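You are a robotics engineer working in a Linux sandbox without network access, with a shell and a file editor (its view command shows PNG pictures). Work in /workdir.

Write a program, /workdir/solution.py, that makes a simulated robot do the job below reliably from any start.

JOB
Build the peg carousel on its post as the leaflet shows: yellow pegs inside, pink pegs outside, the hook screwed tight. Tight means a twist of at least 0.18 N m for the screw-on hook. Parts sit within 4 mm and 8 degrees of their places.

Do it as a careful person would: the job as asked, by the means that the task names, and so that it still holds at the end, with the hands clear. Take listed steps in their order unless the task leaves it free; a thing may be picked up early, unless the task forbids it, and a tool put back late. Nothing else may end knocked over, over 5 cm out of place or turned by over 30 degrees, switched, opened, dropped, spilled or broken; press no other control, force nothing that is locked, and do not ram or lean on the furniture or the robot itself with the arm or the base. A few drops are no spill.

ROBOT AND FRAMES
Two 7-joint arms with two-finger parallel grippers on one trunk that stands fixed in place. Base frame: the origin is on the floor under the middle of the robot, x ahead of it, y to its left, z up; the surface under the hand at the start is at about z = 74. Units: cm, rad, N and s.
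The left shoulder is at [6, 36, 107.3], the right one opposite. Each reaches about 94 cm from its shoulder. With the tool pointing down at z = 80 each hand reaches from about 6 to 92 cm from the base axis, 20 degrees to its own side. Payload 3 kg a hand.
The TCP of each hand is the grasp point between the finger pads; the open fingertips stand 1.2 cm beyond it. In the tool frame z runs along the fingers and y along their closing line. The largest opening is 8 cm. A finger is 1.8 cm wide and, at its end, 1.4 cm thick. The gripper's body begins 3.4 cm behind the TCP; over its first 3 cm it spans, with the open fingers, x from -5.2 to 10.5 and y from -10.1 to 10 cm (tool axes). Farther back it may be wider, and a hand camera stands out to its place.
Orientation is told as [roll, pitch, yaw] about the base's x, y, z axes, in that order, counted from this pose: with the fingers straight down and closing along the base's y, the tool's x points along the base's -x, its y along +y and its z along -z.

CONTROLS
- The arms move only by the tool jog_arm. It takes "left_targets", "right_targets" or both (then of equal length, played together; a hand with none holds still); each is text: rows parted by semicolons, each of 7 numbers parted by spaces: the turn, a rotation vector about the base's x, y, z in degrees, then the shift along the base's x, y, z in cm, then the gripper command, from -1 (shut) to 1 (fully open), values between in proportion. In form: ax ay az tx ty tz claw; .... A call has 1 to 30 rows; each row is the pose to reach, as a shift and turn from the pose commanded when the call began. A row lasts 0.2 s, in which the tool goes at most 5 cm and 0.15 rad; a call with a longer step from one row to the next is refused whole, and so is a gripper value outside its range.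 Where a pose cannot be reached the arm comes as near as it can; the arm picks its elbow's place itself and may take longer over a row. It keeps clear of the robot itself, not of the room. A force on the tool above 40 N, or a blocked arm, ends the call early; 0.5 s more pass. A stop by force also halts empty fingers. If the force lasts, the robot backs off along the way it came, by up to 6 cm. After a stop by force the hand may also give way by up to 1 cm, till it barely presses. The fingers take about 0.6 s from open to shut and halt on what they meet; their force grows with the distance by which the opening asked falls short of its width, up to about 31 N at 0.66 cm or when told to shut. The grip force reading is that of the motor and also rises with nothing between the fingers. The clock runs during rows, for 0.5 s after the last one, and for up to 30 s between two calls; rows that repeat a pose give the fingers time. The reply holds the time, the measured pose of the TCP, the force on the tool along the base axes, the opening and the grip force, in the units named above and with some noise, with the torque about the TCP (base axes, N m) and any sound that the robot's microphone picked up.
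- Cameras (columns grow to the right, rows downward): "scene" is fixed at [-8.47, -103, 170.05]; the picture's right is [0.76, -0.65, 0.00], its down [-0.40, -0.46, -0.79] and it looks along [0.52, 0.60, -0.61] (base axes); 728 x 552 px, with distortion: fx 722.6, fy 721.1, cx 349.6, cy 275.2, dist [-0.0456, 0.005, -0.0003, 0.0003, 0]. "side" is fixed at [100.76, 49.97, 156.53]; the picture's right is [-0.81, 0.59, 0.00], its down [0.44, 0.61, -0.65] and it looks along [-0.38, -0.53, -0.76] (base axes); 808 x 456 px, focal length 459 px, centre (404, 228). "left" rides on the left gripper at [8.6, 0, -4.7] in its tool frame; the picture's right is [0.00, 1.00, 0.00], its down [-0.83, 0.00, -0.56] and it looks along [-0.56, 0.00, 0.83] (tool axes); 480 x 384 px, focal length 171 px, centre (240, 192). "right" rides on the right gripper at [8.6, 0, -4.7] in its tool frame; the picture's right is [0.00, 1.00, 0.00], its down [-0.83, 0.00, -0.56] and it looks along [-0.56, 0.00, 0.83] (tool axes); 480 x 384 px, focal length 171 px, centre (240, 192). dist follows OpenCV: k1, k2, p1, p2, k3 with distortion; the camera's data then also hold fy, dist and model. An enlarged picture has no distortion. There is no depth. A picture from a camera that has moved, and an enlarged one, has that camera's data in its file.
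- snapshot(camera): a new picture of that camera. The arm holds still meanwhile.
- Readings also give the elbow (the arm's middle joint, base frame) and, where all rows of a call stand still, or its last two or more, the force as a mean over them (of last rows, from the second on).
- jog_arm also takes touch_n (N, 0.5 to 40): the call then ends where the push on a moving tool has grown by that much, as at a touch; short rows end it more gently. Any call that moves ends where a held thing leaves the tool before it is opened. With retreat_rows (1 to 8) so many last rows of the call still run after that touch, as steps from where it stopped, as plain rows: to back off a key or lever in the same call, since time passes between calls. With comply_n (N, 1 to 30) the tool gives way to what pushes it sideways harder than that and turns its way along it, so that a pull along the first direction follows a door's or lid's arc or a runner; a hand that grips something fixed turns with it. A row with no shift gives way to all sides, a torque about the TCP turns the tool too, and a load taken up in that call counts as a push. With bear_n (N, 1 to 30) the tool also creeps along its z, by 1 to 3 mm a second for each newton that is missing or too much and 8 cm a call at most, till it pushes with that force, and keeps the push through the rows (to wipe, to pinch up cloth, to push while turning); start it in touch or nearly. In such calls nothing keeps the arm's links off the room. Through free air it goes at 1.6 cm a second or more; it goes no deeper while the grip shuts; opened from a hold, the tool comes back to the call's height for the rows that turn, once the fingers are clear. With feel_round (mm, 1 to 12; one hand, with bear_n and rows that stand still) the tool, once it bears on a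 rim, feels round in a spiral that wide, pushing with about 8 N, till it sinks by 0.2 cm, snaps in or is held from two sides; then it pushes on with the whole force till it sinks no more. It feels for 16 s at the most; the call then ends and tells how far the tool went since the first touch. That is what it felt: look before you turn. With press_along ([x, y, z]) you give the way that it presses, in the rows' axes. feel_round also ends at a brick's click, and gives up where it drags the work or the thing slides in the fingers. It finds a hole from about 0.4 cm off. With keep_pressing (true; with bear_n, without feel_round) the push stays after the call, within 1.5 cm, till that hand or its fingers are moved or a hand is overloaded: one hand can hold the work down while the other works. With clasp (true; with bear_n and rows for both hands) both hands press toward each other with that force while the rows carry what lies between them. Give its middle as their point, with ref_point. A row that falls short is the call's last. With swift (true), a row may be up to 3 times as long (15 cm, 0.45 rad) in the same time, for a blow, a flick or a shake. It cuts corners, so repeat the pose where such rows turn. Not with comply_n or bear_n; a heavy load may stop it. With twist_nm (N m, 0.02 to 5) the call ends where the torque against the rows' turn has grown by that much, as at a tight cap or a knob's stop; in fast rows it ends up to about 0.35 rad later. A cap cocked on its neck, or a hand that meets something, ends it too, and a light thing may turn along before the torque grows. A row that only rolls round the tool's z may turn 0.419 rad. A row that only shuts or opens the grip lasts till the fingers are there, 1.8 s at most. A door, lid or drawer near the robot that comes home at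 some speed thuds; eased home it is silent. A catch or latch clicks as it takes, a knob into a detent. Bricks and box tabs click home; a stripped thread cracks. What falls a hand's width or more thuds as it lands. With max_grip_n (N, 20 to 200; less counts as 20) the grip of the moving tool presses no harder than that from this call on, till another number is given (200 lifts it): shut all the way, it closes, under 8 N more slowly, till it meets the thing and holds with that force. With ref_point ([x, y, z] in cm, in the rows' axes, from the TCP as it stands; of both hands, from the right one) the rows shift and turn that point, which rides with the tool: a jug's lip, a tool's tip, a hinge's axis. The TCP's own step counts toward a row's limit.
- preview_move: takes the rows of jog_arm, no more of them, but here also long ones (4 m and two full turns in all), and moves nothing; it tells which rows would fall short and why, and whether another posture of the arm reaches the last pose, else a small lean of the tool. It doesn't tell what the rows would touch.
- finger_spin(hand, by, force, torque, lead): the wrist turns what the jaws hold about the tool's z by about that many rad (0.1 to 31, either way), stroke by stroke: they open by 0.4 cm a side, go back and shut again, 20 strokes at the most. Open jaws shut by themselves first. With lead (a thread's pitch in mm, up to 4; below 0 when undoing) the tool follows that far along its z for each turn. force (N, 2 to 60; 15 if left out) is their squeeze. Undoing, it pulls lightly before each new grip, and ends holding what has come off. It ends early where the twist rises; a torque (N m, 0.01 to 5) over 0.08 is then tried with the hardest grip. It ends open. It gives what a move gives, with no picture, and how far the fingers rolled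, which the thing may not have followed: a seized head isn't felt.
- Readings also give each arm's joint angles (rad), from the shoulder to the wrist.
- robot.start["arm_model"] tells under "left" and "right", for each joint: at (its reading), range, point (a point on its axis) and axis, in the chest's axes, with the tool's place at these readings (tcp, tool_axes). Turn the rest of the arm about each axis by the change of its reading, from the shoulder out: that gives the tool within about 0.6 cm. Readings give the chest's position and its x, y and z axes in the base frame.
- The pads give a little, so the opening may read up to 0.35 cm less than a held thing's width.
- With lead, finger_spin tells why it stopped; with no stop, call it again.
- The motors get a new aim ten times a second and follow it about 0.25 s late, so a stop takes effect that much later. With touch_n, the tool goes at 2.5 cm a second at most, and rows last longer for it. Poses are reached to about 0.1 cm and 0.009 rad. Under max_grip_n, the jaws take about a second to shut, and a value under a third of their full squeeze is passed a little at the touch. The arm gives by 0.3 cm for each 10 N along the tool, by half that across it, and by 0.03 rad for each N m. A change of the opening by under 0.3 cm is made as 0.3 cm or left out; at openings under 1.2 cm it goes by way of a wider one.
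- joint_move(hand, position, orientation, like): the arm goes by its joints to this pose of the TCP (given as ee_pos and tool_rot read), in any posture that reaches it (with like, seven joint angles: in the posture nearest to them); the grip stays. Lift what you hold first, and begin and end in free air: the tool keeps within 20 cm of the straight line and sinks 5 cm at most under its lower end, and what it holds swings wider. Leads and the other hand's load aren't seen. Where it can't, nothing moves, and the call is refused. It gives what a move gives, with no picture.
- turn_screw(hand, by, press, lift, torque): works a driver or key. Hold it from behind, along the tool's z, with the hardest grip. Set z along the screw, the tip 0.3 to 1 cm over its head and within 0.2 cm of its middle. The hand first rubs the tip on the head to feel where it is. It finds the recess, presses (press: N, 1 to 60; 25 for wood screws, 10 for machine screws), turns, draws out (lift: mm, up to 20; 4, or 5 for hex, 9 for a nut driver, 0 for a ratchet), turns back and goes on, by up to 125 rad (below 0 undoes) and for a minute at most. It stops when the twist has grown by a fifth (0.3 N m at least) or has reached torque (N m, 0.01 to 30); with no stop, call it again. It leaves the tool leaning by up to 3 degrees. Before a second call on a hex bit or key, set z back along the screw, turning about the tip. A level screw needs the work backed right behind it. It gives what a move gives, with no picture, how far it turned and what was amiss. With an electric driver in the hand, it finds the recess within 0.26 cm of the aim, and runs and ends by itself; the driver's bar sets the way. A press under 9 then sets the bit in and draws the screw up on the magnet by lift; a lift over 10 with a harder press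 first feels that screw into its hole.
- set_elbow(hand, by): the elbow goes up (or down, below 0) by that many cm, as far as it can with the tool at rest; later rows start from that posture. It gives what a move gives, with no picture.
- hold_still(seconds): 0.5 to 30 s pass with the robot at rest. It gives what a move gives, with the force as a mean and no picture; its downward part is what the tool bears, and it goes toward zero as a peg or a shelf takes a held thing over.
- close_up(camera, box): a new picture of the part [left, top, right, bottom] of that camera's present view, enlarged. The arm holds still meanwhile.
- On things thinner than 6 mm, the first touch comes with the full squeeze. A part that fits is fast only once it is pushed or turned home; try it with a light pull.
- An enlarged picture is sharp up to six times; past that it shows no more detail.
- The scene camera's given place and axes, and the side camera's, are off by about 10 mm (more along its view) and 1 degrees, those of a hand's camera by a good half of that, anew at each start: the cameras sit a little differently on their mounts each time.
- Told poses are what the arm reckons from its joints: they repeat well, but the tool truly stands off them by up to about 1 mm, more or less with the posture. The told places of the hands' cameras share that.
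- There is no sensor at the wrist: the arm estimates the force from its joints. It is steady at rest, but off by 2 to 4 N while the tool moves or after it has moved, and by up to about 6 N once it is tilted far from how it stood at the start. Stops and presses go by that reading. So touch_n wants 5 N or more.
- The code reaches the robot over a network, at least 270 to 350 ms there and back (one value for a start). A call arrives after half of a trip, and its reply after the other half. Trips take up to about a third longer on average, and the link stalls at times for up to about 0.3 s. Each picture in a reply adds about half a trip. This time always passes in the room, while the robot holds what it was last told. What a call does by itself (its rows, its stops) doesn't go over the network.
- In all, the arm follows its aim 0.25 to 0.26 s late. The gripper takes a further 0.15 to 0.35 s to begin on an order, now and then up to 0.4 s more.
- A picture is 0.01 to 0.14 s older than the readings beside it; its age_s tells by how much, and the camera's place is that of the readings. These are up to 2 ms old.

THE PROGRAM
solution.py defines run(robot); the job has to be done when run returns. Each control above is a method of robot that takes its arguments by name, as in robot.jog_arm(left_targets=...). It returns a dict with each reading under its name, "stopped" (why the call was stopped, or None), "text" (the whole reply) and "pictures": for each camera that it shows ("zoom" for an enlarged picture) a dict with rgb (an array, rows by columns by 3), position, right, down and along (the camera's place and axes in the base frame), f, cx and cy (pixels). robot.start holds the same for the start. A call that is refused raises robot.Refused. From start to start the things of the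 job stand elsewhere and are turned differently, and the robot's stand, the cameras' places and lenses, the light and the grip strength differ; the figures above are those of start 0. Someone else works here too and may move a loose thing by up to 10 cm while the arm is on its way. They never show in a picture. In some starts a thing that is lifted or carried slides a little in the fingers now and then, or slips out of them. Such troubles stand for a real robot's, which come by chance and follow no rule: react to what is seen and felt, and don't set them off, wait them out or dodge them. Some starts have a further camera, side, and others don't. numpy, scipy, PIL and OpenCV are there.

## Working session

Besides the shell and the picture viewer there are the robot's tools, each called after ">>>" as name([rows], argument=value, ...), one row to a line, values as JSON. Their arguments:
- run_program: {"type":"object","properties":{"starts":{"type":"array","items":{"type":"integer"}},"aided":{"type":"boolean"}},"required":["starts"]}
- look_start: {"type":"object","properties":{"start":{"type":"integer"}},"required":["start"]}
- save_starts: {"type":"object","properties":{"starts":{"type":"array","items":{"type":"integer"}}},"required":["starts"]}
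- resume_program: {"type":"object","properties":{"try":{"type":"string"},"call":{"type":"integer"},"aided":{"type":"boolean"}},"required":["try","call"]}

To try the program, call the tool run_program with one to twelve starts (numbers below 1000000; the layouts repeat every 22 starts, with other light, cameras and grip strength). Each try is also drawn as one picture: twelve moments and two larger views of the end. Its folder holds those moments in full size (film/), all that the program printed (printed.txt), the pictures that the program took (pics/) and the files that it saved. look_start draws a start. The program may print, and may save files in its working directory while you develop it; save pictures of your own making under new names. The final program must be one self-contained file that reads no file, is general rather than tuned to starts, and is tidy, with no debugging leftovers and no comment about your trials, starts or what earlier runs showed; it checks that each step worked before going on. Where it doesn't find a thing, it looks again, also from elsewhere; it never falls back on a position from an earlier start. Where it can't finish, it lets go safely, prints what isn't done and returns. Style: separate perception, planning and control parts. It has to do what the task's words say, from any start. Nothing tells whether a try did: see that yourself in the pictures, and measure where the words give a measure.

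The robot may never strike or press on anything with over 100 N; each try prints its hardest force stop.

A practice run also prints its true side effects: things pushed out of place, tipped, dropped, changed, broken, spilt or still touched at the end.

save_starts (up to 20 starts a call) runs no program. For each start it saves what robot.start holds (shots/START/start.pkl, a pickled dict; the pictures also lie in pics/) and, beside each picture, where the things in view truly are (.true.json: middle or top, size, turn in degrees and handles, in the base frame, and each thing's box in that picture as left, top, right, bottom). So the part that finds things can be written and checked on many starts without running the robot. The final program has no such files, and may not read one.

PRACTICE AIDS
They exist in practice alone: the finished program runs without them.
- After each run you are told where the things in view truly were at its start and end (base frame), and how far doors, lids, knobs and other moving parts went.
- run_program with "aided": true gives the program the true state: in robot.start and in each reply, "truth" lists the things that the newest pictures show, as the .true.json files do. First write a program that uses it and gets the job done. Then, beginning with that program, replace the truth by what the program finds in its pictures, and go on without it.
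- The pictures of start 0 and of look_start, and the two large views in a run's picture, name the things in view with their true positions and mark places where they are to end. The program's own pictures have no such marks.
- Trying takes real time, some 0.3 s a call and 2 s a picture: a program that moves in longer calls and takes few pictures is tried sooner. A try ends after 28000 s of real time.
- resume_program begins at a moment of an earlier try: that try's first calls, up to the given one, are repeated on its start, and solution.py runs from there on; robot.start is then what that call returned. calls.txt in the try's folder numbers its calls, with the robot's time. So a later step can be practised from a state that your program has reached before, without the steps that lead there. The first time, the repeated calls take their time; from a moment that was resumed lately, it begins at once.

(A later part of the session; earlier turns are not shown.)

View /workdir/runs/004_start0/pics/001_zoom.png

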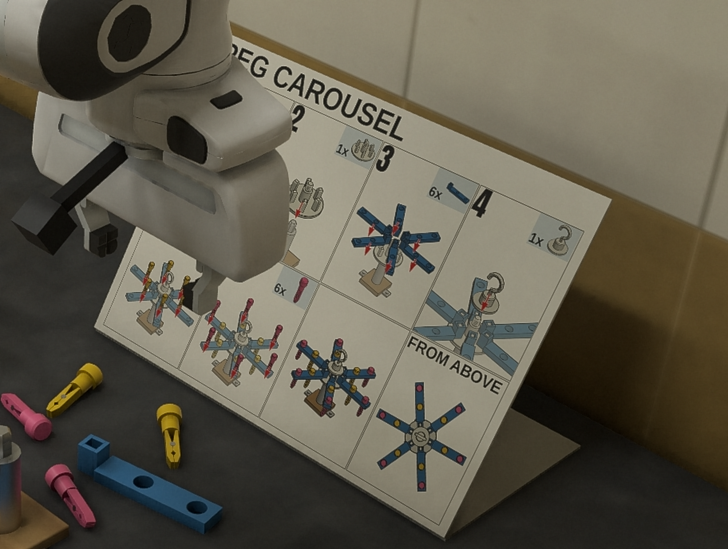

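View /workdir/runs/004_start0/pics/006_zoom.png

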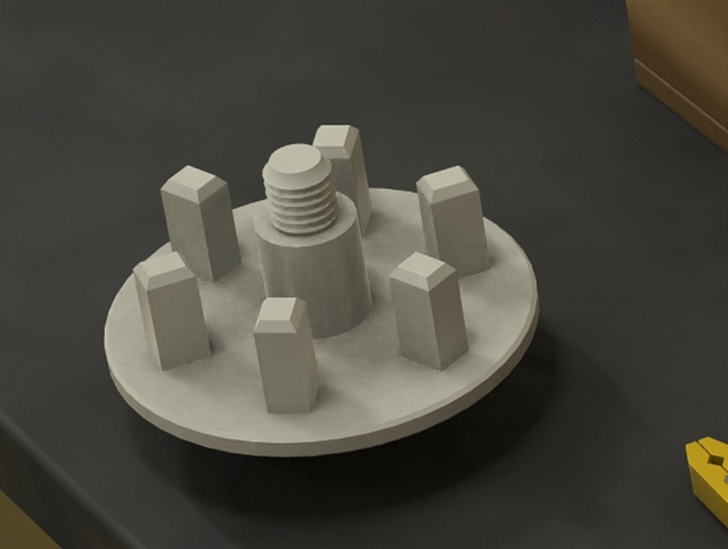

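View /workdir/runs/004_start0/pics/007_zoom.png

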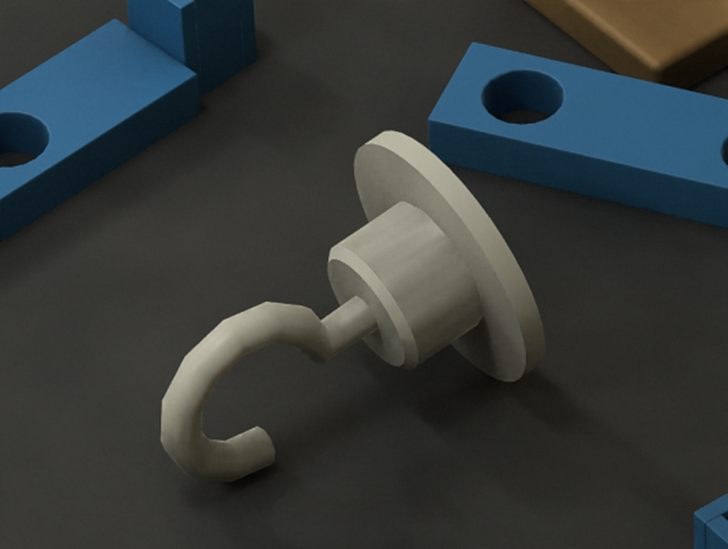

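View /workdir/runs/004_start0/pics/008_zoom.png

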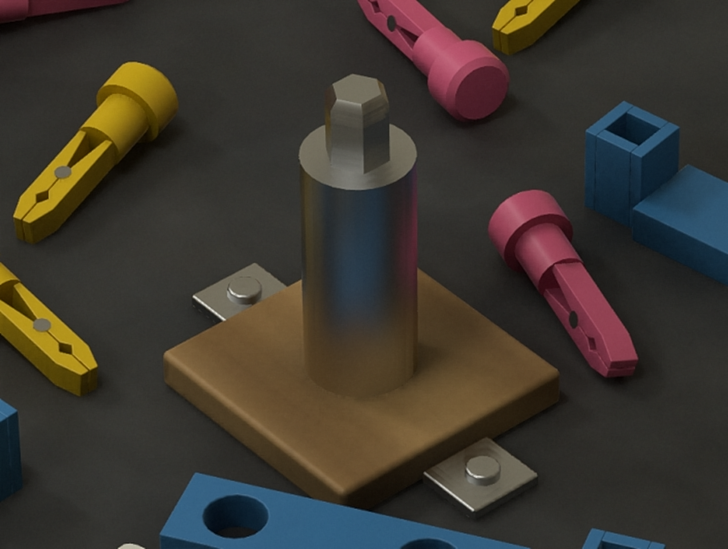

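View /workdir/runs/004_start0/pics/009_zoom.png

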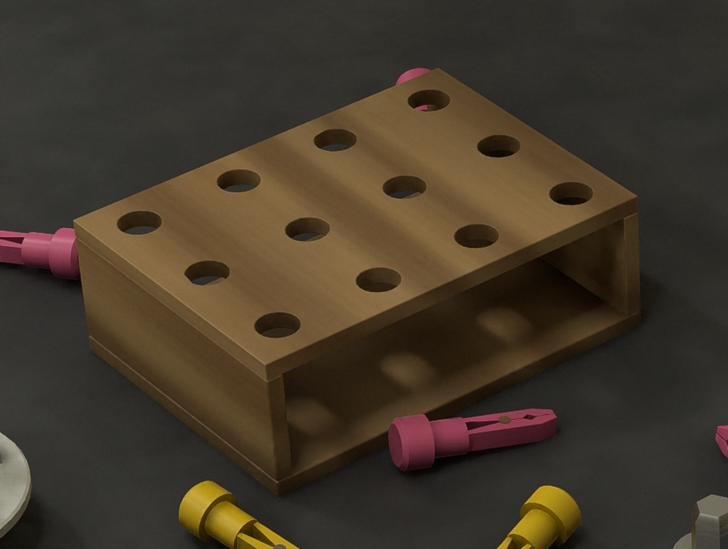

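View /workdir/runs/004_start0/pics/010_zoom.png

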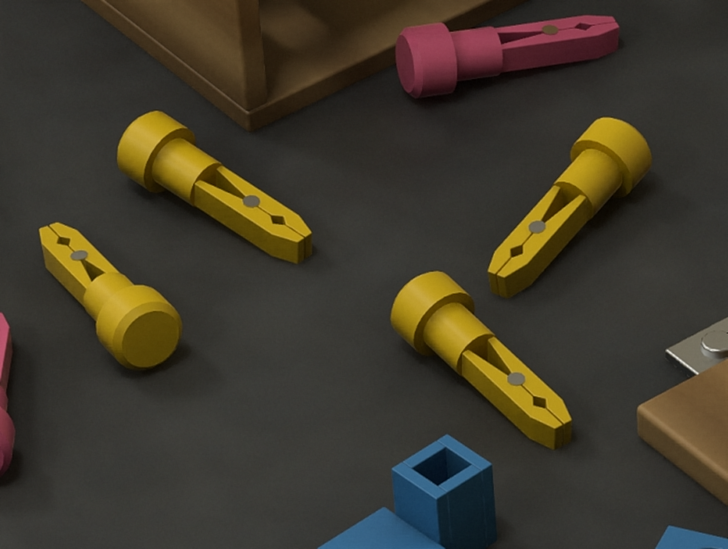

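View /workdir/runs/004_start0/pics/003_zoom.png

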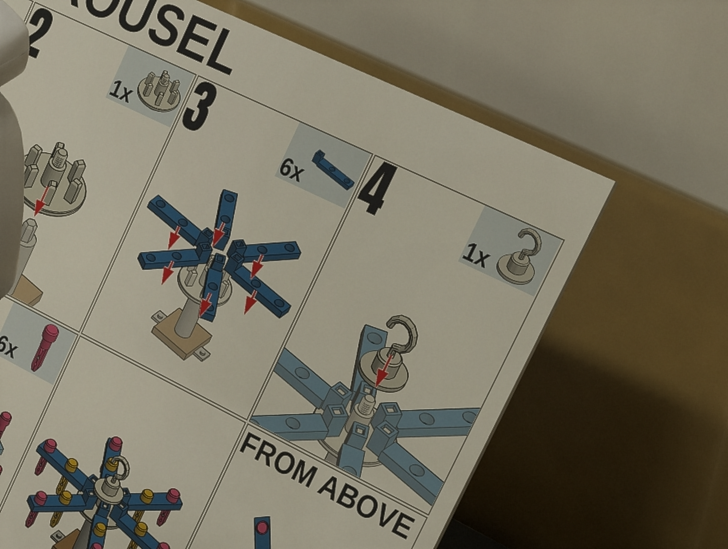

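```bash
cd /workdir; mkdir -p dev; python3 -c "
import cv2,numpy as np,pickle
for g in range(4):
    ims=[]
    for s in range(g*6,g*6+6):
        if s<22:
            d=pickle.load(open(f'shots/{s}/start.pkl','rb'))
            p=d['pictures']['scene']
            # ortho-rectify to table
            xs=np.arange(112,25,-0.16); ys=np.arange(50,-70,-0.19)
            xs=112-np.arange(450)*0.19; ys=50-np.arange(630)*0.19
            X,Y=np.meshgrid(xs,ys,indexing='ij')
            P=np.stack([X,Y,np.full_like(X,74.5)],-1)-p['position']
            u=P@p['right']/(P@p['along']); v=P@p['down']/(P@p['along'])
            r2=u*u+v*v; k=1+p['dist'][0]*r2+p['dist'][1]*r2*r2 if 'dist' in p else 1
            im=cv2.remap(p['rgb'],(u*k*p['f']+p['cx']).astype('f'),(v*k*p.get('fy',p['f'])+p['cy']).astype('f'),cv2.INTER_LINEAR)
            cv2.putText(im,str(s),(10,30),0,1,(255,255,255),2)
            print(s,p['position'],p['rgb'].shape,p['f'],list(d['pictures']),d['left_ee_pos'],d['right_ee_pos'],d['chest position'], d['pictures']['left']['f'], d['pictures']['left']['rgb'].shape, d['pictures']['left'].get('dist'))
        else: im=np.zeros((450,630,3),np.uint8)
        ims.append(im)
    cv2.imwrite(f'dev/lay{g}.png',np.vstack([np.hstack(ims[:3]),np.hstack(ims[3:])])[...,::-1])
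"
```

```text
0 [  -8.47 -103.    170.05] (552, 728, 3) 722.6 ['scene', 'right', 'left', 'side'] [63.5, 14.54, 108.59] [62.6, -31.29, 107.79] [0.0, 0.0, 107.31] 171.3 (384, 480, 3) None
1 [ 75.41  52.84 170.74] (552, 728, 3) 590.0 ['scene', 'right', 'left', 'side'] [54.46, 29.15, 110.88] [57.26, -21.89, 108.41] [0.02, -0.02, 107.32] 171.3 (384, 480, 3) None
2 [ 40.89  74.26 141.63] (552, 728, 3) 600.1 ['scene', 'right', 'left', 'side'] [51.02, 26.38, 113.34] [57.27, -29.24, 102.99] [-0.02, -0.01, 107.3] 171.3 (384, 480, 3) None
3 [ 37.8   31.22 165.68] (552, 728, 3) 580.7 ['scene', 'right', 'left', 'side'] [33.4, 2.95, 112.12] [49.11, -48.12, 106.81] [0.01, -0.0, 107.29] 171.3 (384, 480, 3) None
4 [  51.89 -130.61  184.69] (552, 728, 3) 688.3 ['scene', 'right', 'left', 'side'] [58.25, 28.38, 107.93] [60.35, -33.92, 108.86] [0.01, 0.01, 107.29] 171.3 (384, 480, 3) None
5 [ 89.75  66.21 149.45] (552, 728, 3) 534.1 ['scene', 'right', 'left', 'side'] [57.63, 39.09, 111.99] [63.89, -15.52, 107.26] [-0.0, 0.01, 107.29] 171.3 (384, 480, 3) None
6 [ 45.16 -87.48 146.43] (552, 728, 3) 614.1 ['scene', 'right', 'left', 'side'] [62.68, 21.56, 103.53] [44.84, -33.12, 109.45] [-0.0, -0.01, 107.29] 171.3 (384, 480, 3) None
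7 [ 12.23 -84.79 146.39] (552, 728, 3) 526.1 ['scene', 'right', 'left', 'side'] [54.03, 23.21, 111.45] [56.91, -24.82, 110.01] [-0.01, 0.01, 107.31] 171.3 (384, 480, 3) None
8 [ 36.87 -82.17 155.98] (552, 728, 3) 512.1 ['scene', 'right', 'left', 'side'] [55.85, 30.75, 107.31] [50.08, -14.91, 112.0] [0.01, -0.01, 107.29] 171.3 (384, 480, 3) None
9 [ -2.79 -76.59 156.96] (552, 728, 3) 678.2 ['scene', 'right', 'left', 'side'] [55.43, 19.68, 113.25] [53.69, -18.35, 108.01] [-0.0, 0.0, 107.31] 171.3 (384, 480, 3) None
10 [  22.51 -102.51  141.63] (552, 728, 3) 550.2 ['scene', 'right', 'left', 'side'] [54.38, 21.62, 103.19] [57.0, -32.33, 112.27] [0.0, -0.0, 107.29] 171.3 (384, 480, 3) None
11 [ 93.9  -56.93 176.17] (552, 728, 3) 553.2 ['scene', 'right', 'left', 'side'] [66.67, 12.51, 104.29] [47.23, -41.0, 105.28] [0.0, -0.01, 107.3] 171.3 (384, 480, 3) None
12 [  8.22 111.11 189.5 ] (552, 728, 3) 722.6 ['scene', 'right', 'left', 'side'] [40.83, 4.34, 109.91] [41.02, -41.26, 110.23] [-0.01, 0.0, 107.32] 171.3 (384, 480, 3) None
13 [ 49.64  80.05 147.13] (552, 728, 3) 540.5 ['scene', 'right', 'left', 'side'] [43.63, 30.32, 105.38] [40.82, -4.24, 107.36] [0.01, -0.01, 107.31] 171.3 (384, 480, 3) None
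14 [ 32.   -86.76 148.  ] (552, 728, 3) 522.1 ['scene', 'right', 'left', 'side'] [48.19, 27.08, 106.68] [64.28, -22.37, 109.7] [-0.01, -0.0, 107.3] 171.3 (384, 480, 3) None
15 [   9.06 -107.89  151.37] (552, 728, 3) 635.4 ['scene', 'right', 'left', 'side'] [61.71, -2.41, 103.0] [41.43, -41.96, 109.95] [0.01, -0.01, 107.3] 171.3 (384, 480, 3) None
16 [ 31.65  74.17 147.11] (552, 728, 3) 559.7 ['scene', 'right', 'left', 'side'] [62.22, 30.34, 113.12] [63.95, -27.83, 104.51] [-0.01, -0.01, 107.3] 171.3 (384, 480, 3) None
17 [ 25.7  -86.24 148.39] (552, 728, 3) 551.0 ['scene', 'right', 'left', 'side'] [46.75, 25.76, 109.18] [57.6, -17.1, 113.03] [0.0, -0.01, 107.31] 171.3 (384, 480, 3) None
18 [ 94.18  39.71 170.12] (552, 728, 3) 537.1 ['scene', 'right', 'left', 'side'] [51.31, 21.67, 104.28] [48.25, -23.1, 105.53] [-0.0, -0.02, 107.31] 171.3 (384, 480, 3) None
19 [  10.88 -120.87  167.49] (552, 728, 3) 722.6 ['scene', 'right', 'left', 'side'] [49.0, 20.34, 110.11] [51.98, -21.12, 111.99] [-0.0, -0.0, 107.31] 171.3 (384, 480, 3) None
20 [  0.41  86.01 141.68] (552, 728, 3) 631.3 ['scene', 'right', 'left', 'side'] [44.02, 35.92, 112.69] [40.85, -3.53, 109.09] [-0.01, 0.0, 107.29] 171.3 (384, 480, 3) None
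21 [ 31.43 -68.36 162.35] (552, 728, 3) 571.2 ['scene', 'right', 'left', 'side'] [63.55, 26.72, 104.97] [60.57, -15.25, 112.03] [0.01, 0.0, 107.31] 171.3 (384, 480, 3) None
```

View /workdir/dev/lay0.png

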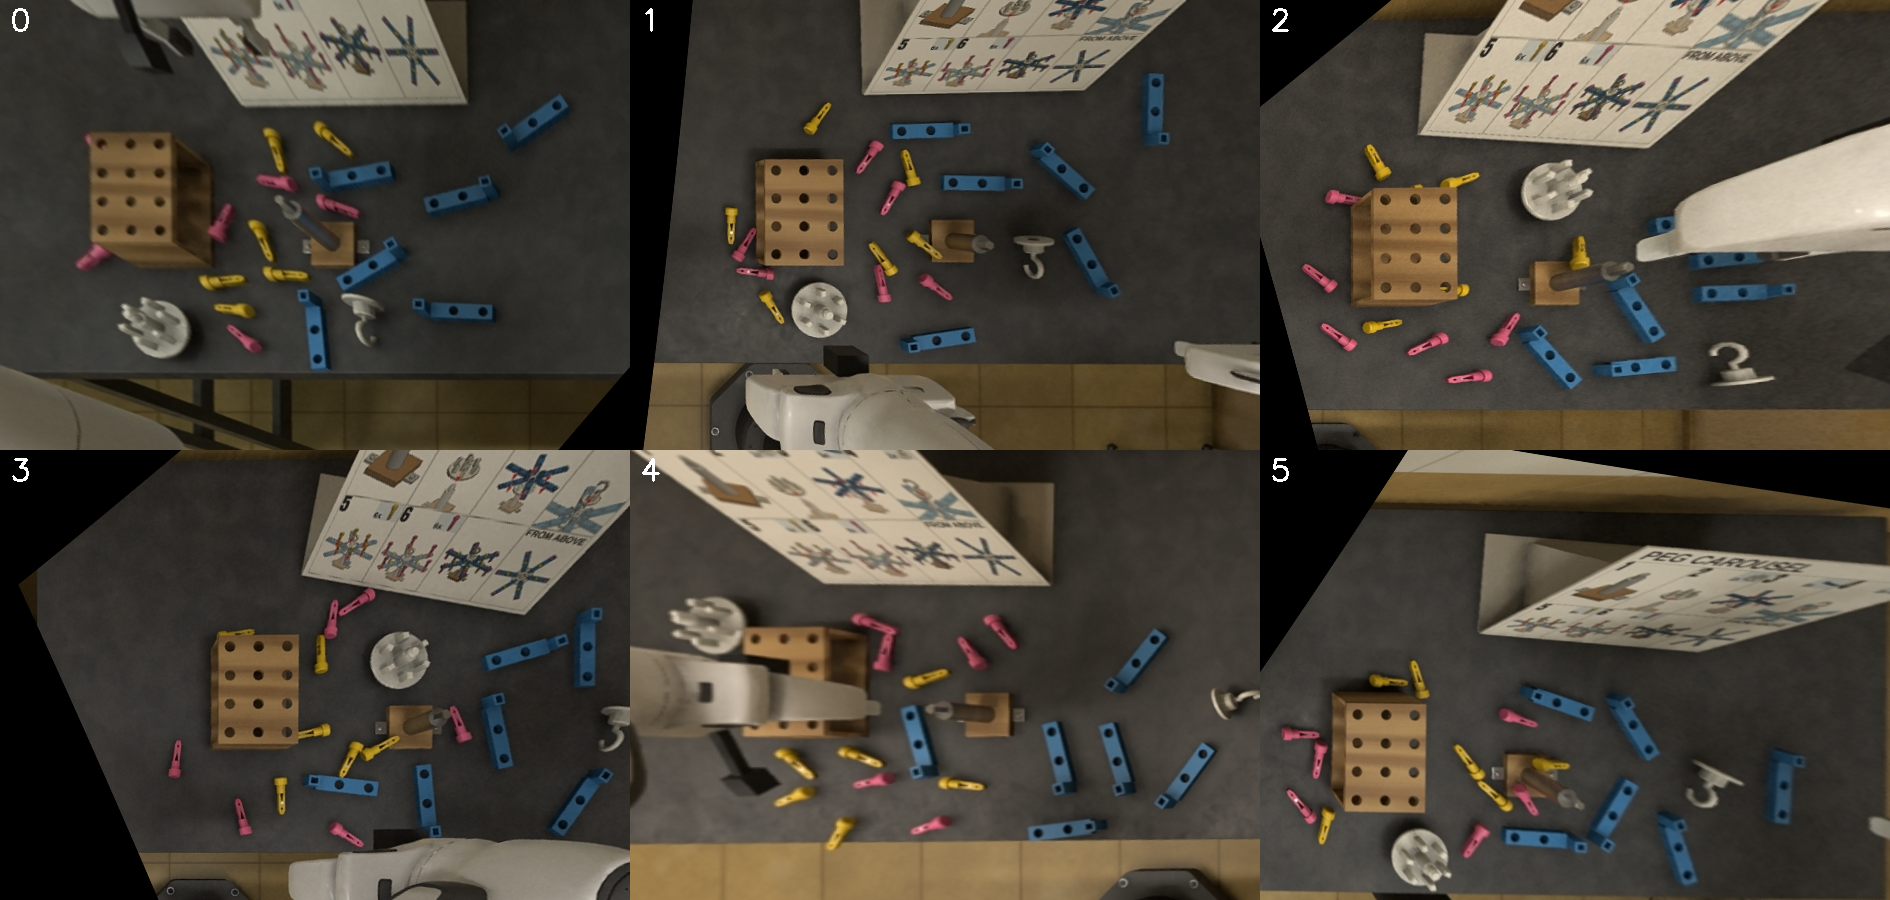

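View /workdir/dev/lay1.png

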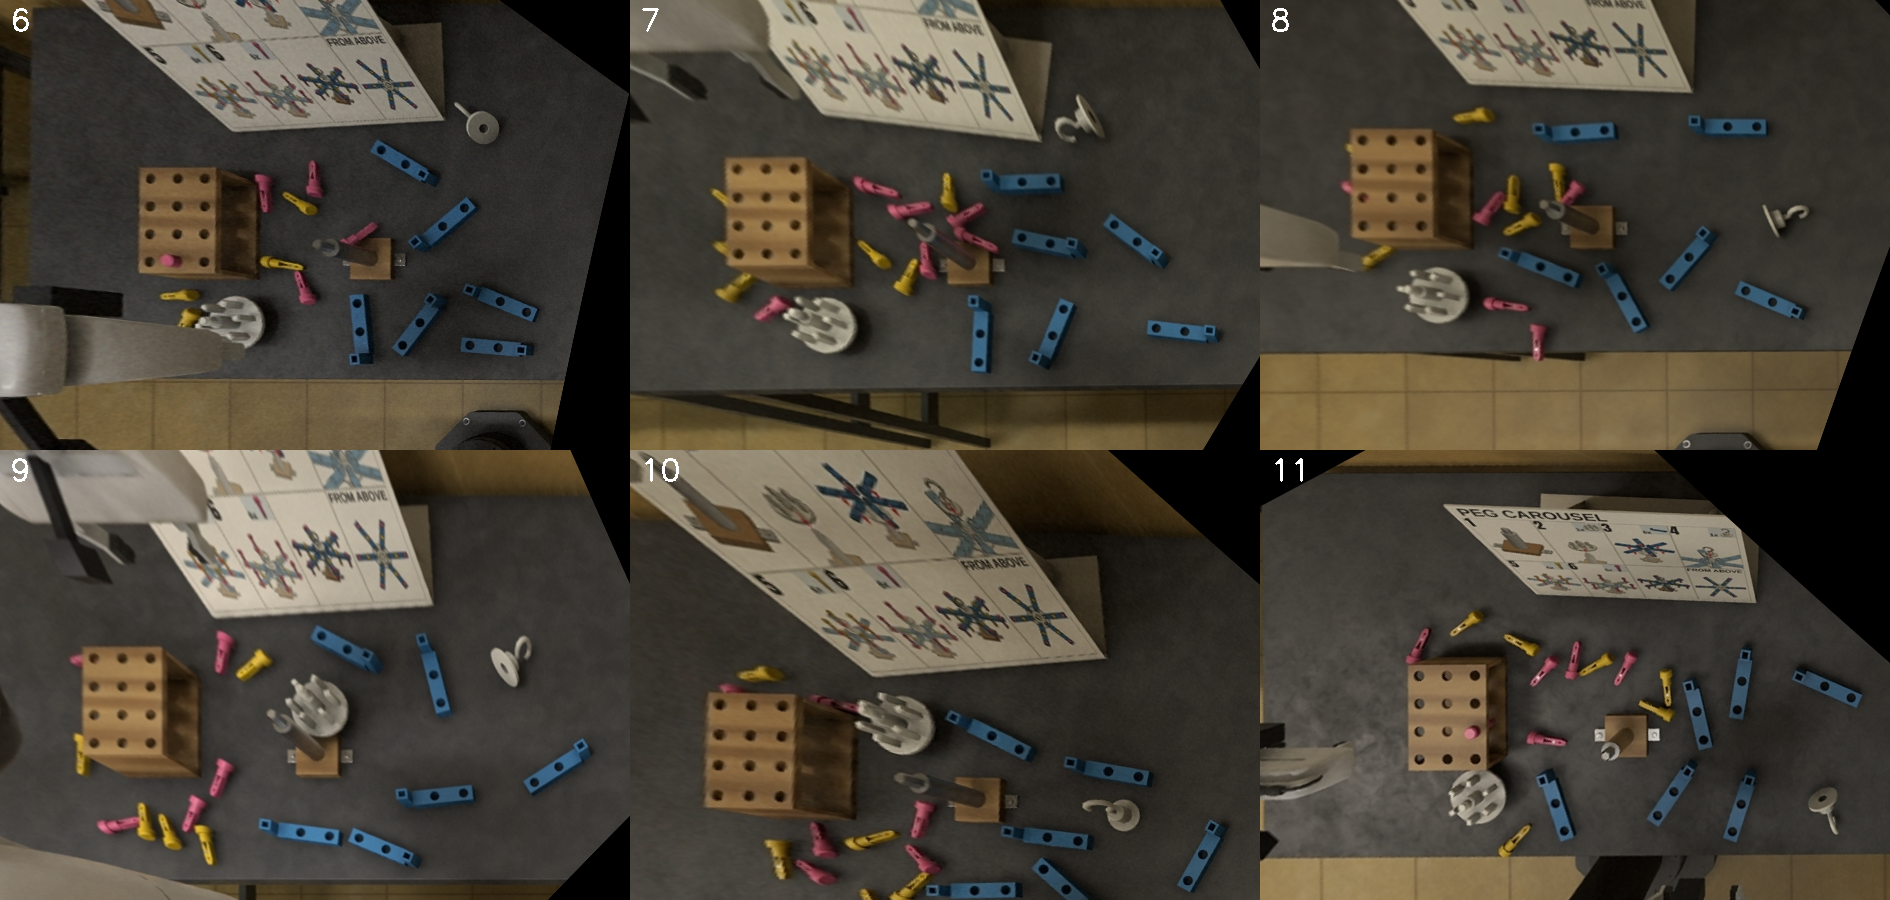

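View /workdir/dev/lay2.png

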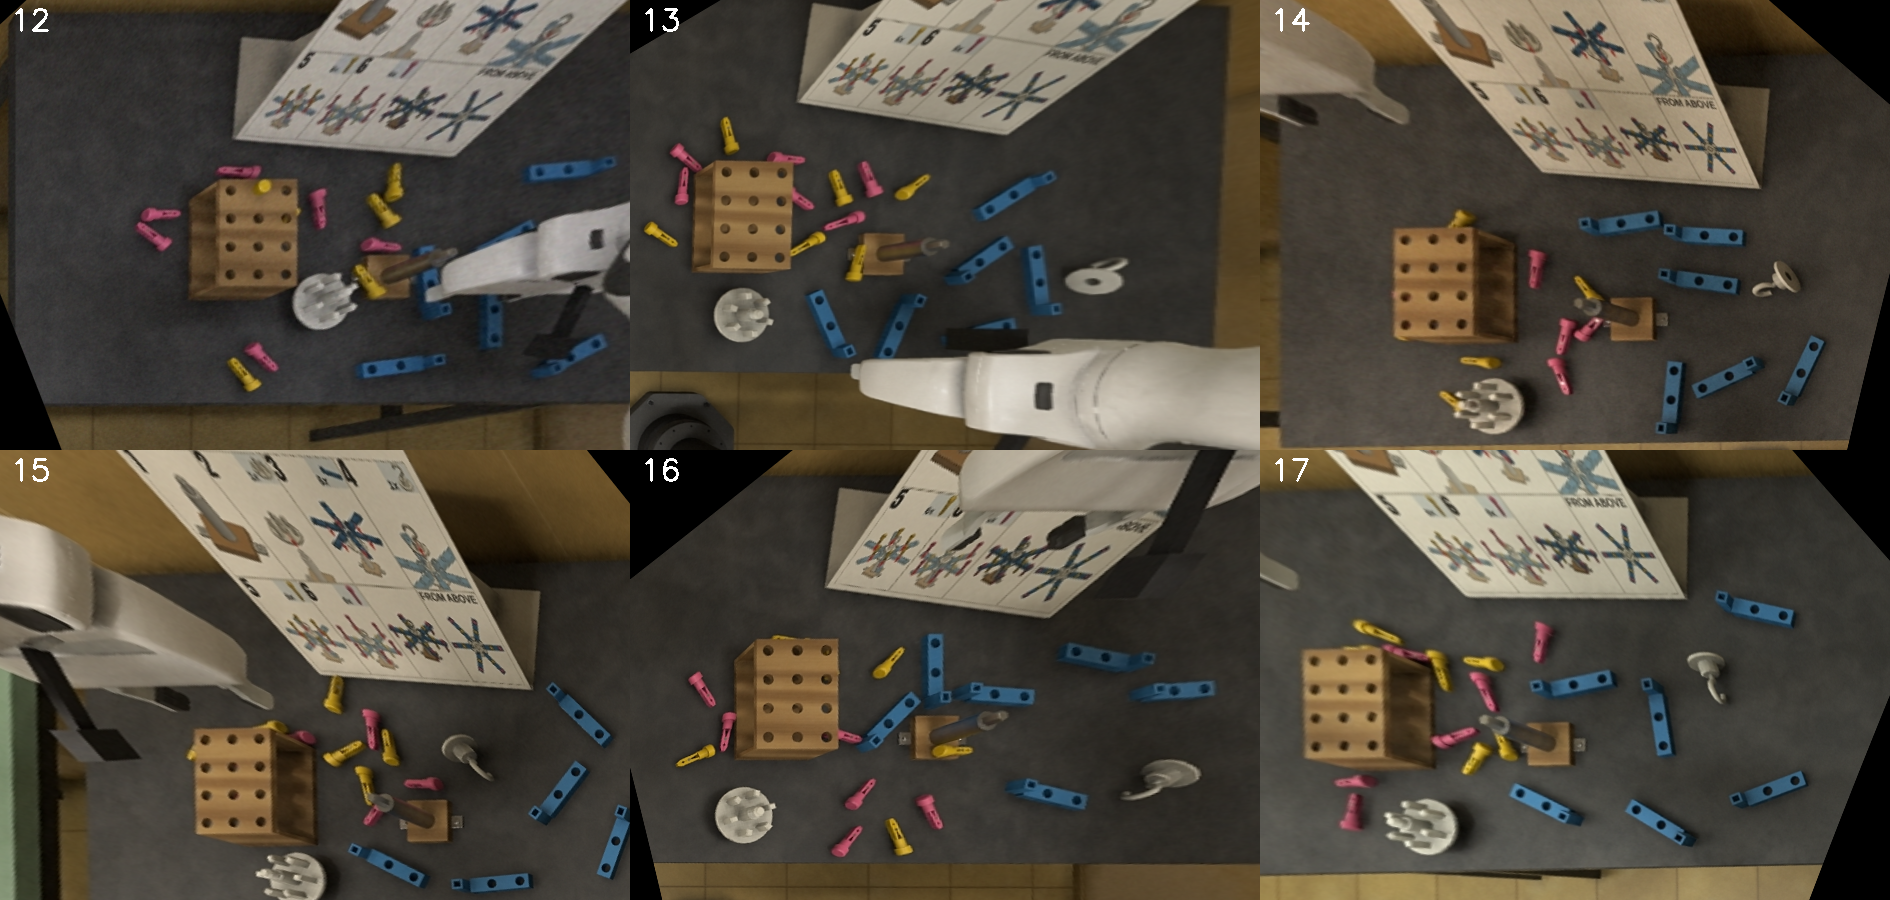

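View /workdir/dev/lay3.png

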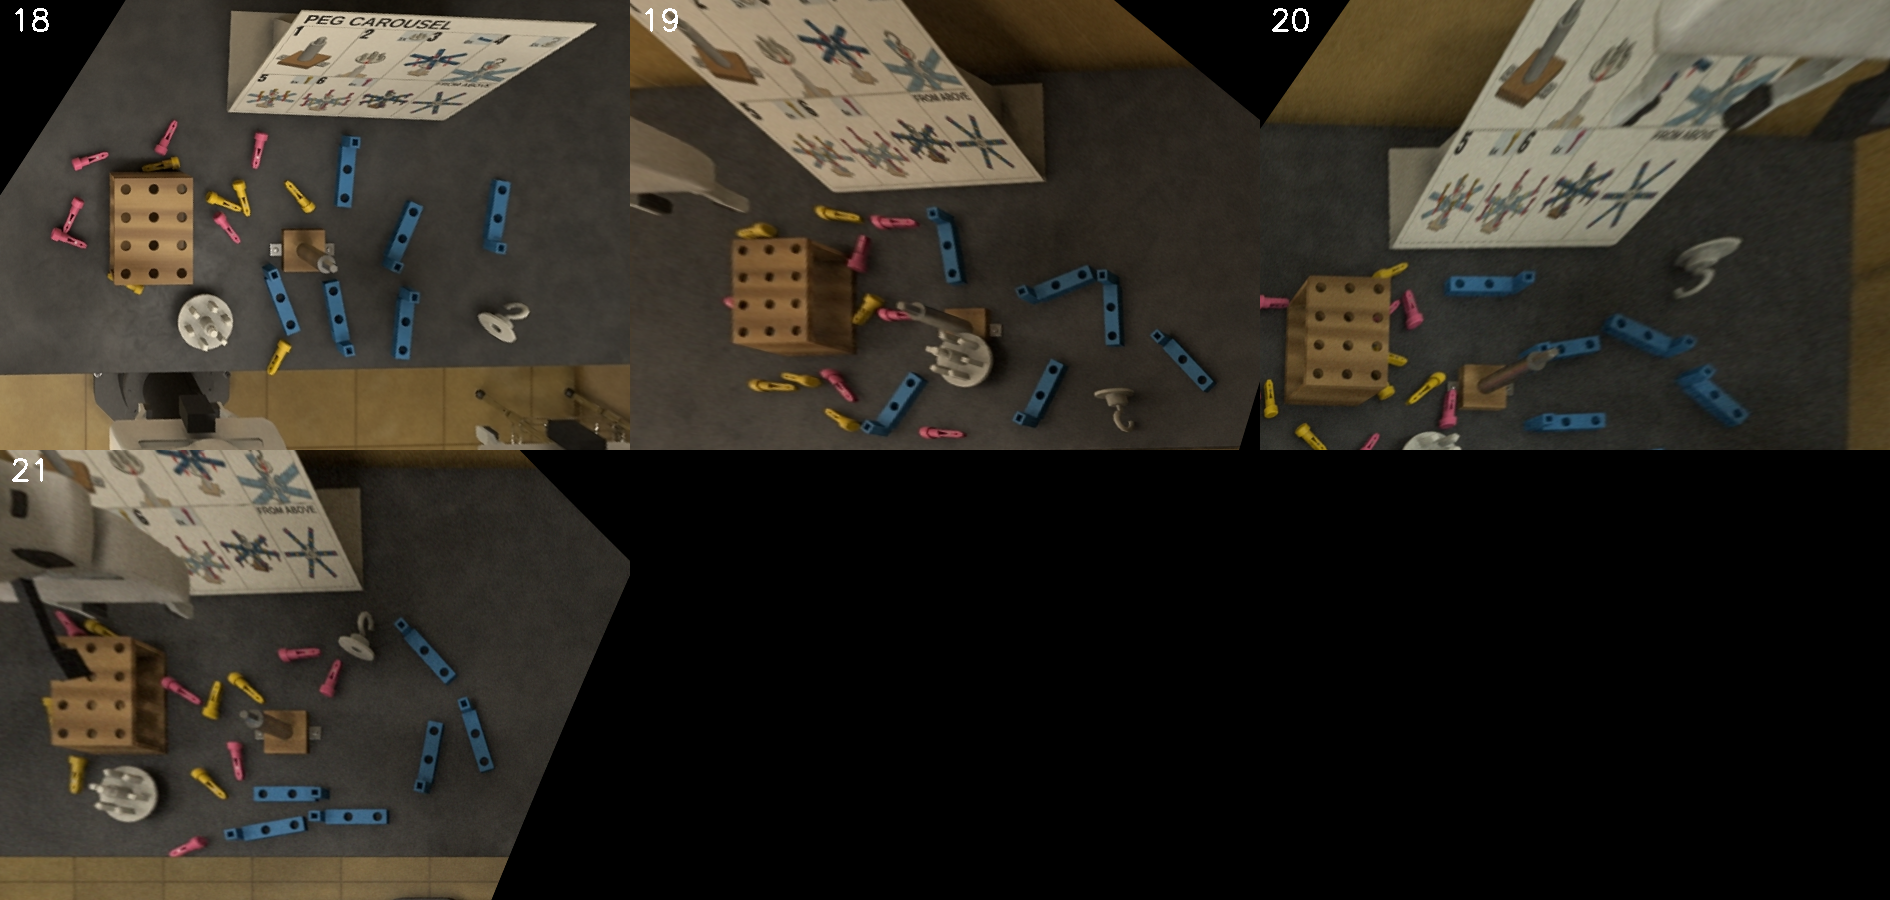

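>>> run_program(starts=[0])

```text
start 0: the program ran to its end; ended at 25 s after 8 calls; force stops 0; side effects: none; picture: runs/005_start0/film.png
truly, at the start (base frame, cm): carousel hub middle [46.0, 14.9, 77.7], turned -71.0 degrees; carousel arm middle [58.8, -22.2, 75.4], turned 120.0 degrees; carousel arm middle [50.6, -37.9, 75.4], turned -92.0 degrees; carousel arm middle [75.6, -19.2, 75.4], turned -79.0 degrees; carousel arm middle [85.7, -52.7, 75.4], turned -55.0 degrees; carousel arm middle [71.7, -38.9, 75.4], turned 104.0 degrees; carousel arm middle [46.5, -11.7, 75.4], turned -175.0 degrees; swivel peg middle [50.8, 3.7, 74.8], turned -8.0 degrees; swivel peg middle [56.1, 5.1, 74.8], turned -170.0 degrees; swivel peg middle [63.2, -2.2, 74.8], turned 109.0 degrees; swivel peg middle [57.2, -6.6, 74.8], turned -180.0 degrees; swivel peg middle [79.9, -4.8, 74.8], turned 101.0 degrees; swivel peg middle [82.0, -15.6, 74.8], turned 140.0 degrees; swivel peg middle [74.5, -4.4, 74.9], turned 5.0 degrees; swivel peg middle [79.8, 25.9, 74.8], turned 148.0 degrees; swivel peg middle [69.8, -16.2, 74.9], turned -33.0 degrees
truly, at the end (base frame, cm): carousel hub middle [46.0, 14.9, 77.7], turned -71.0 degrees; carousel arm middle [58.8, -22.2, 75.4], turned 120.0 degrees; carousel arm middle [50.6, -37.9, 75.4], turned -92.0 degrees; carousel arm middle [75.6, -19.2, 75.4], turned -79.0 degrees; carousel arm middle [85.7, -52.7, 75.4], turned -55.0 degrees; carousel arm middle [71.7, -38.9, 75.4], turned 104.0 degrees; carousel arm middle [46.5, -11.7, 75.4], turned -175.0 degrees; swivel peg middle [50.8, 3.7, 74.8], turned -8.0 degrees; swivel peg middle [56.1, 5.1, 74.8], turned -170.0 degrees; swivel peg middle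 [63.2, -2.2, 74.8], turned 109.0 degrees; swivel peg middle [57.2, -6.6, 74.8], turned -180.0 degrees; swivel peg middle [79.9, -4.8, 74.8], turned 101.0 degrees; swivel peg middle [82.0, -15.6, 74.8], turned 140.0 degrees; swivel peg middle [74.5, -4.4, 74.9], turned 5.0 degrees; swivel peg middle [79.8, 25.9, 74.8], turned 148.0 degrees; swivel peg middle [69.8, -16.2, 74.9], turned -33.0 degrees
 1.105, 0.084]
right_elbow: [16.01, -35.2, 138.39]
chest position: [0.0, 0.0, 107.31]
chest axes: [[1.0, 0.0, 0.0], [0.0, 1.0, 0.0], [0.0, 0.0, 1.0]]
== jog real 2.3 [] ['stopped', 't', 'left_ee_pos', 'left_tool_rot', 'left_wrist_force', 'left_ft_torque', 'left_opening', 'left_finger_force', 'left_joint angles', 'left_elbow', 'right_ee_pos', 'right_tool_rot', 'right_wrist_force', 'right_ft_torque', 'right_opening', 'right_finger_force', 'right_joint angles', 'right_elbow', "left joints allow a turn about the tool's z of", "right joints allow a turn about the tool's z of", 'chest position', 'chest axes']
t: 23.7
left_ee_pos: [50.01, 14.89, 94.99]
left_tool_rot: [-0.004, -0.6, 1.57]
left_wrist_force: [-0.7, 1.5, 0.4]
left_ft_torque: [-0.2, -0.11, 0.08]
left_opening: 8.0
left_finger_force: 0.1
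left_joint angles: [-1.218, -0.827, 1.726, 2.18, 0.307, 1.14, 1.841]
left_elbow: [5.31, 10.49, 127.7]
right_ee_pos: [62.6, -31.31, 107.8]
right_tool_rot: [0.002, 0.0, 1.569]
right_wrist_force: [0.6, 1.2, -0.6]
right_ft_torque: [-0.09, -0.17, -0.03]
right_opening: 0.0
right_finger_force: 23.5
right_joint angles: [0.052, 0.056, 0.03, 1.979, -0.002, 1.107, -1.485]
right_elbow: [16.01, -35.2, 138.39]
left joints allow a turn about the tool's z of: [5.934, -0.698]
right joints allow a turn about the tool's z of: [3.491, -2.094]
chest position: [0.0, 0.0, 107.31]
chest axes: [[1.0, 0.0, 0.0], [0.0, 1.0, 0.0], [0.0, 0.0, 1.0]]
== elbow real 0.6 [] ['stopped', 't', 'left_ee_pos', 'left_tool_rot', 'left_wrist_force', 'left_ft_torque', 'left_opening', 'left_finger_force', 'left_joint angles', 'left_elbow', 'right_ee_pos', 'right_tool_rot', 'right_wrist_force', 'right_ft_torque', 'right_opening', 'right_finger_force', 'right_joint angles', 'right_elbow', 'chest position', 'chest axes']
t: 25.1
left_ee_pos: [50.0, 14.9, 94.99]
left_tool_rot: [-0.002, -0.6, 1.57]
left_wrist_force: [-0.6, 1.1, 0.3]
left_ft_torque: [-0.07, -0.02, 0.09]
left_opening: 8.0
left_finger_force: 0.0
left_joint angles: [-1.192, -1.033, 1.658, 2.164, 0.51, 1.213, 1.688]
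left_elbow: [3.41, 7.42, 122.9]
right_ee_pos: [62.59, -31.32, 107.78]
right_tool_rot: [0.002, 0.0, 1.568]
right_wrist_force: [0.9, 1.1, -1.2]
right_ft_torque: [-0.16, 0.03, -0.09]
right_opening: 0.0
right_finger_force: 23.3
right_joint angles: [0.052, 0.058, 0.03, 1.979, -0.002, 1.107, -1.484]
right_elbow: [16.01, -35.2, 138.39]
chest position: [-0.01, -0.01, 107.31]
chest axes: [[1.0, 0.0, 0.0001], [0.0, 1.0, 0.0001], [-0.0001, -0.0001, 1.0]]
```

```bash
cd /workdir; grep -v "^right_\|^chest" runs/005_start0/printed.txt | cut -c1-400 | head -90; cat runs/005_start0/calls.txt; ls runs/005_start0/pics
```

```text
== jog real 0.4 [] ['stopped', 't', 'left_ee_pos', 'left_tool_rot', 'left_wrist_force', 'left_ft_torque', 'left_opening', 'left_finger_force', 'left_joint angles', 'left_elbow', 'right_ee_pos', 'right_tool_rot', 'right_wrist_force', 'right_ft_torque', 'right_opening', 'right_finger_force', 'right_joint angles', 'right_elbow', "left joints allow a turn about the tool's z of", 'chest position', 'che
t: 1.1
left_ee_pos: [63.5, 14.52, 104.59]
left_tool_rot: [0.002, 0.002, -0.002]
left_wrist_force: [0.5, 0.9, 0.7]
left_ft_torque: [-0.12, 0.12, 0.05]
left_opening: 8.0
left_finger_force: 0.1
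left_joint angles: [0.297, 0.22, 0.066, 1.847, -0.017, 1.077, 0.367]
left_elbow: [20.12, 31.11, 136.3]
left joints allow a turn about the tool's z of: [4.014, -1.745]
== joint_move real 1.0 [] ['stopped', 't', 'left_ee_pos', 'left_tool_rot', 'left_wrist_force', 'left_ft_torque', 'left_opening', 'left_finger_force', 'left_joint angles', 'left_elbow', 'right_ee_pos', 'right_tool_rot', 'right_wrist_force', 'right_ft_torque', 'right_opening', 'right_finger_force', 'right_joint angles', 'right_elbow', 'chest position', 'chest axes']
t: 4.3
left_ee_pos: [49.98, 14.93, 95.01]
left_tool_rot: [-0.002, -0.599, 0.002]
left_wrist_force: [0.6, 0.4, -0.9]
left_ft_torque: [-0.08, 0.31, 0.01]
left_opening: 8.0
left_finger_force: 0.0
left_joint angles: [-0.911, -0.314, 1.36, 2.721, -0.435, -0.052, 0.965]
left_elbow: [7.4, 24.6, 137.9]
== snap real 0.4 ['left'] ['stopped', 'taken']
taken
== close real 0.4 ['zoom'] ['stopped', '3.00 times; it has an f, cx and cy of its own']
3.00 times; it has an f, cx and cy of its own
== preview real 0.5 [] ['stopped', 'left hand would fall short']
left hand would fall short: row 2 (row 2: the arm is stretched; short by 36.0 cm and 0.0 rad; no clear posture reaches the last pose from here)
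== hold real 2.9 [] ['stopped', 't', 'left_ee_pos', 'left_tool_rot', 'left_wrist_force', 'left_mean force', 'left_ft_torque', 'left_opening', 'left_finger_force', 'left_joint angles', 'left_elbow', 'right_ee_pos', 'right_tool_rot', 'right_wrist_force', 'right_mean force', 'right_ft_torque', 'right_opening', 'right_finger_force', 'right_joint angles', 'right_elbow', 'chest position', 'chest axes']
t: 16.8
left_ee_pos: [49.99, 14.9, 95.02]
left_tool_rot: [-0.002, -0.599, 0.003]
left_wrist_force: [0.5, 0.2, -0.9]
left_mean force: [0.5, 0.3, -0.88]
left_ft_torque: [-0.04, 0.31, 0.02]
left_opening: 8.0
left_finger_force: 0.1
left_joint angles: [-0.909, -0.312, 1.358, 2.721, -0.435, -0.051, 0.963]
left_elbow: [7.4, 24.69, 137.92]
== jog real 2.3 [] ['stopped', 't', 'left_ee_pos', 'left_tool_rot', 'left_wrist_force', 'left_ft_torque', 'left_opening', 'left_finger_force', 'left_joint angles', 'left_elbow', 'right_ee_pos', 'right_tool_rot', 'right_wrist_force', 'right_ft_torque', 'right_opening', 'right_finger_force', 'right_joint angles', 'right_elbow', "left joints allow a turn about the tool's z of", "right joints allow a 
t: 23.7
left_ee_pos: [50.01, 14.89, 94.99]
left_tool_rot: [-0.004, -0.6, 1.57]
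left_wrist_force: [-0.7, 1.5, 0.4]
left_ft_torque: [-0.2, -0.11, 0.08]
left_opening: 8.0
left_finger_force: 0.1
left_joint angles: [-1.218, -0.827, 1.726, 2.18, 0.307, 1.14, 1.841]
left_elbow: [5.31, 10.49, 127.7]
left joints allow a turn about the tool's z of: [5.934, -0.698]
right joints allow a turn about the tool's z of: [3.491, -2.094]
== elbow real 0.6 [] ['stopped', 't', 'left_ee_pos', 'left_tool_rot', 'left_wrist_force', 'left_ft_torque', 'left_opening', 'left_finger_force', 'left_joint angles', 'left_elbow', 'right_ee_pos', 'right_tool_rot', 'right_wrist_force', 'right_ft_torque', 'right_opening', 'right_finger_force', 'right_joint angles', 'right_elbow', 'chest position', 'chest axes']
t: 25.1
left_ee_pos: [50.0, 14.9, 94.99]
left_tool_rot: [-0.002, -0.6, 1.57]
left_wrist_force: [-0.6, 1.1, 0.3]
left_ft_torque: [-0.07, -0.02, 0.09]
left_opening: 8.0
left_finger_force: 0.0
left_joint angles: [-1.192, -1.033, 1.658, 2.164, 0.51, 1.213, 1.688]
left_elbow: [3.41, 7.42, 122.9]
1 1.1 s jog_arm
2 4.3 s joint_move
3 4.7 s snapshot
4 5.4 s close_up
5 5.9 s preview_move
6 16.8 s hold_still
7 23.7 s jog_arm
8 25.1 s set_elbow
000_left.json
000_left.png
000_right.json
000_right.png
000_scene.json
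000_scene.png
000_side.json
000_side.png
003_left.json
003_left.png
004_zoom.json
004_zoom.png
```

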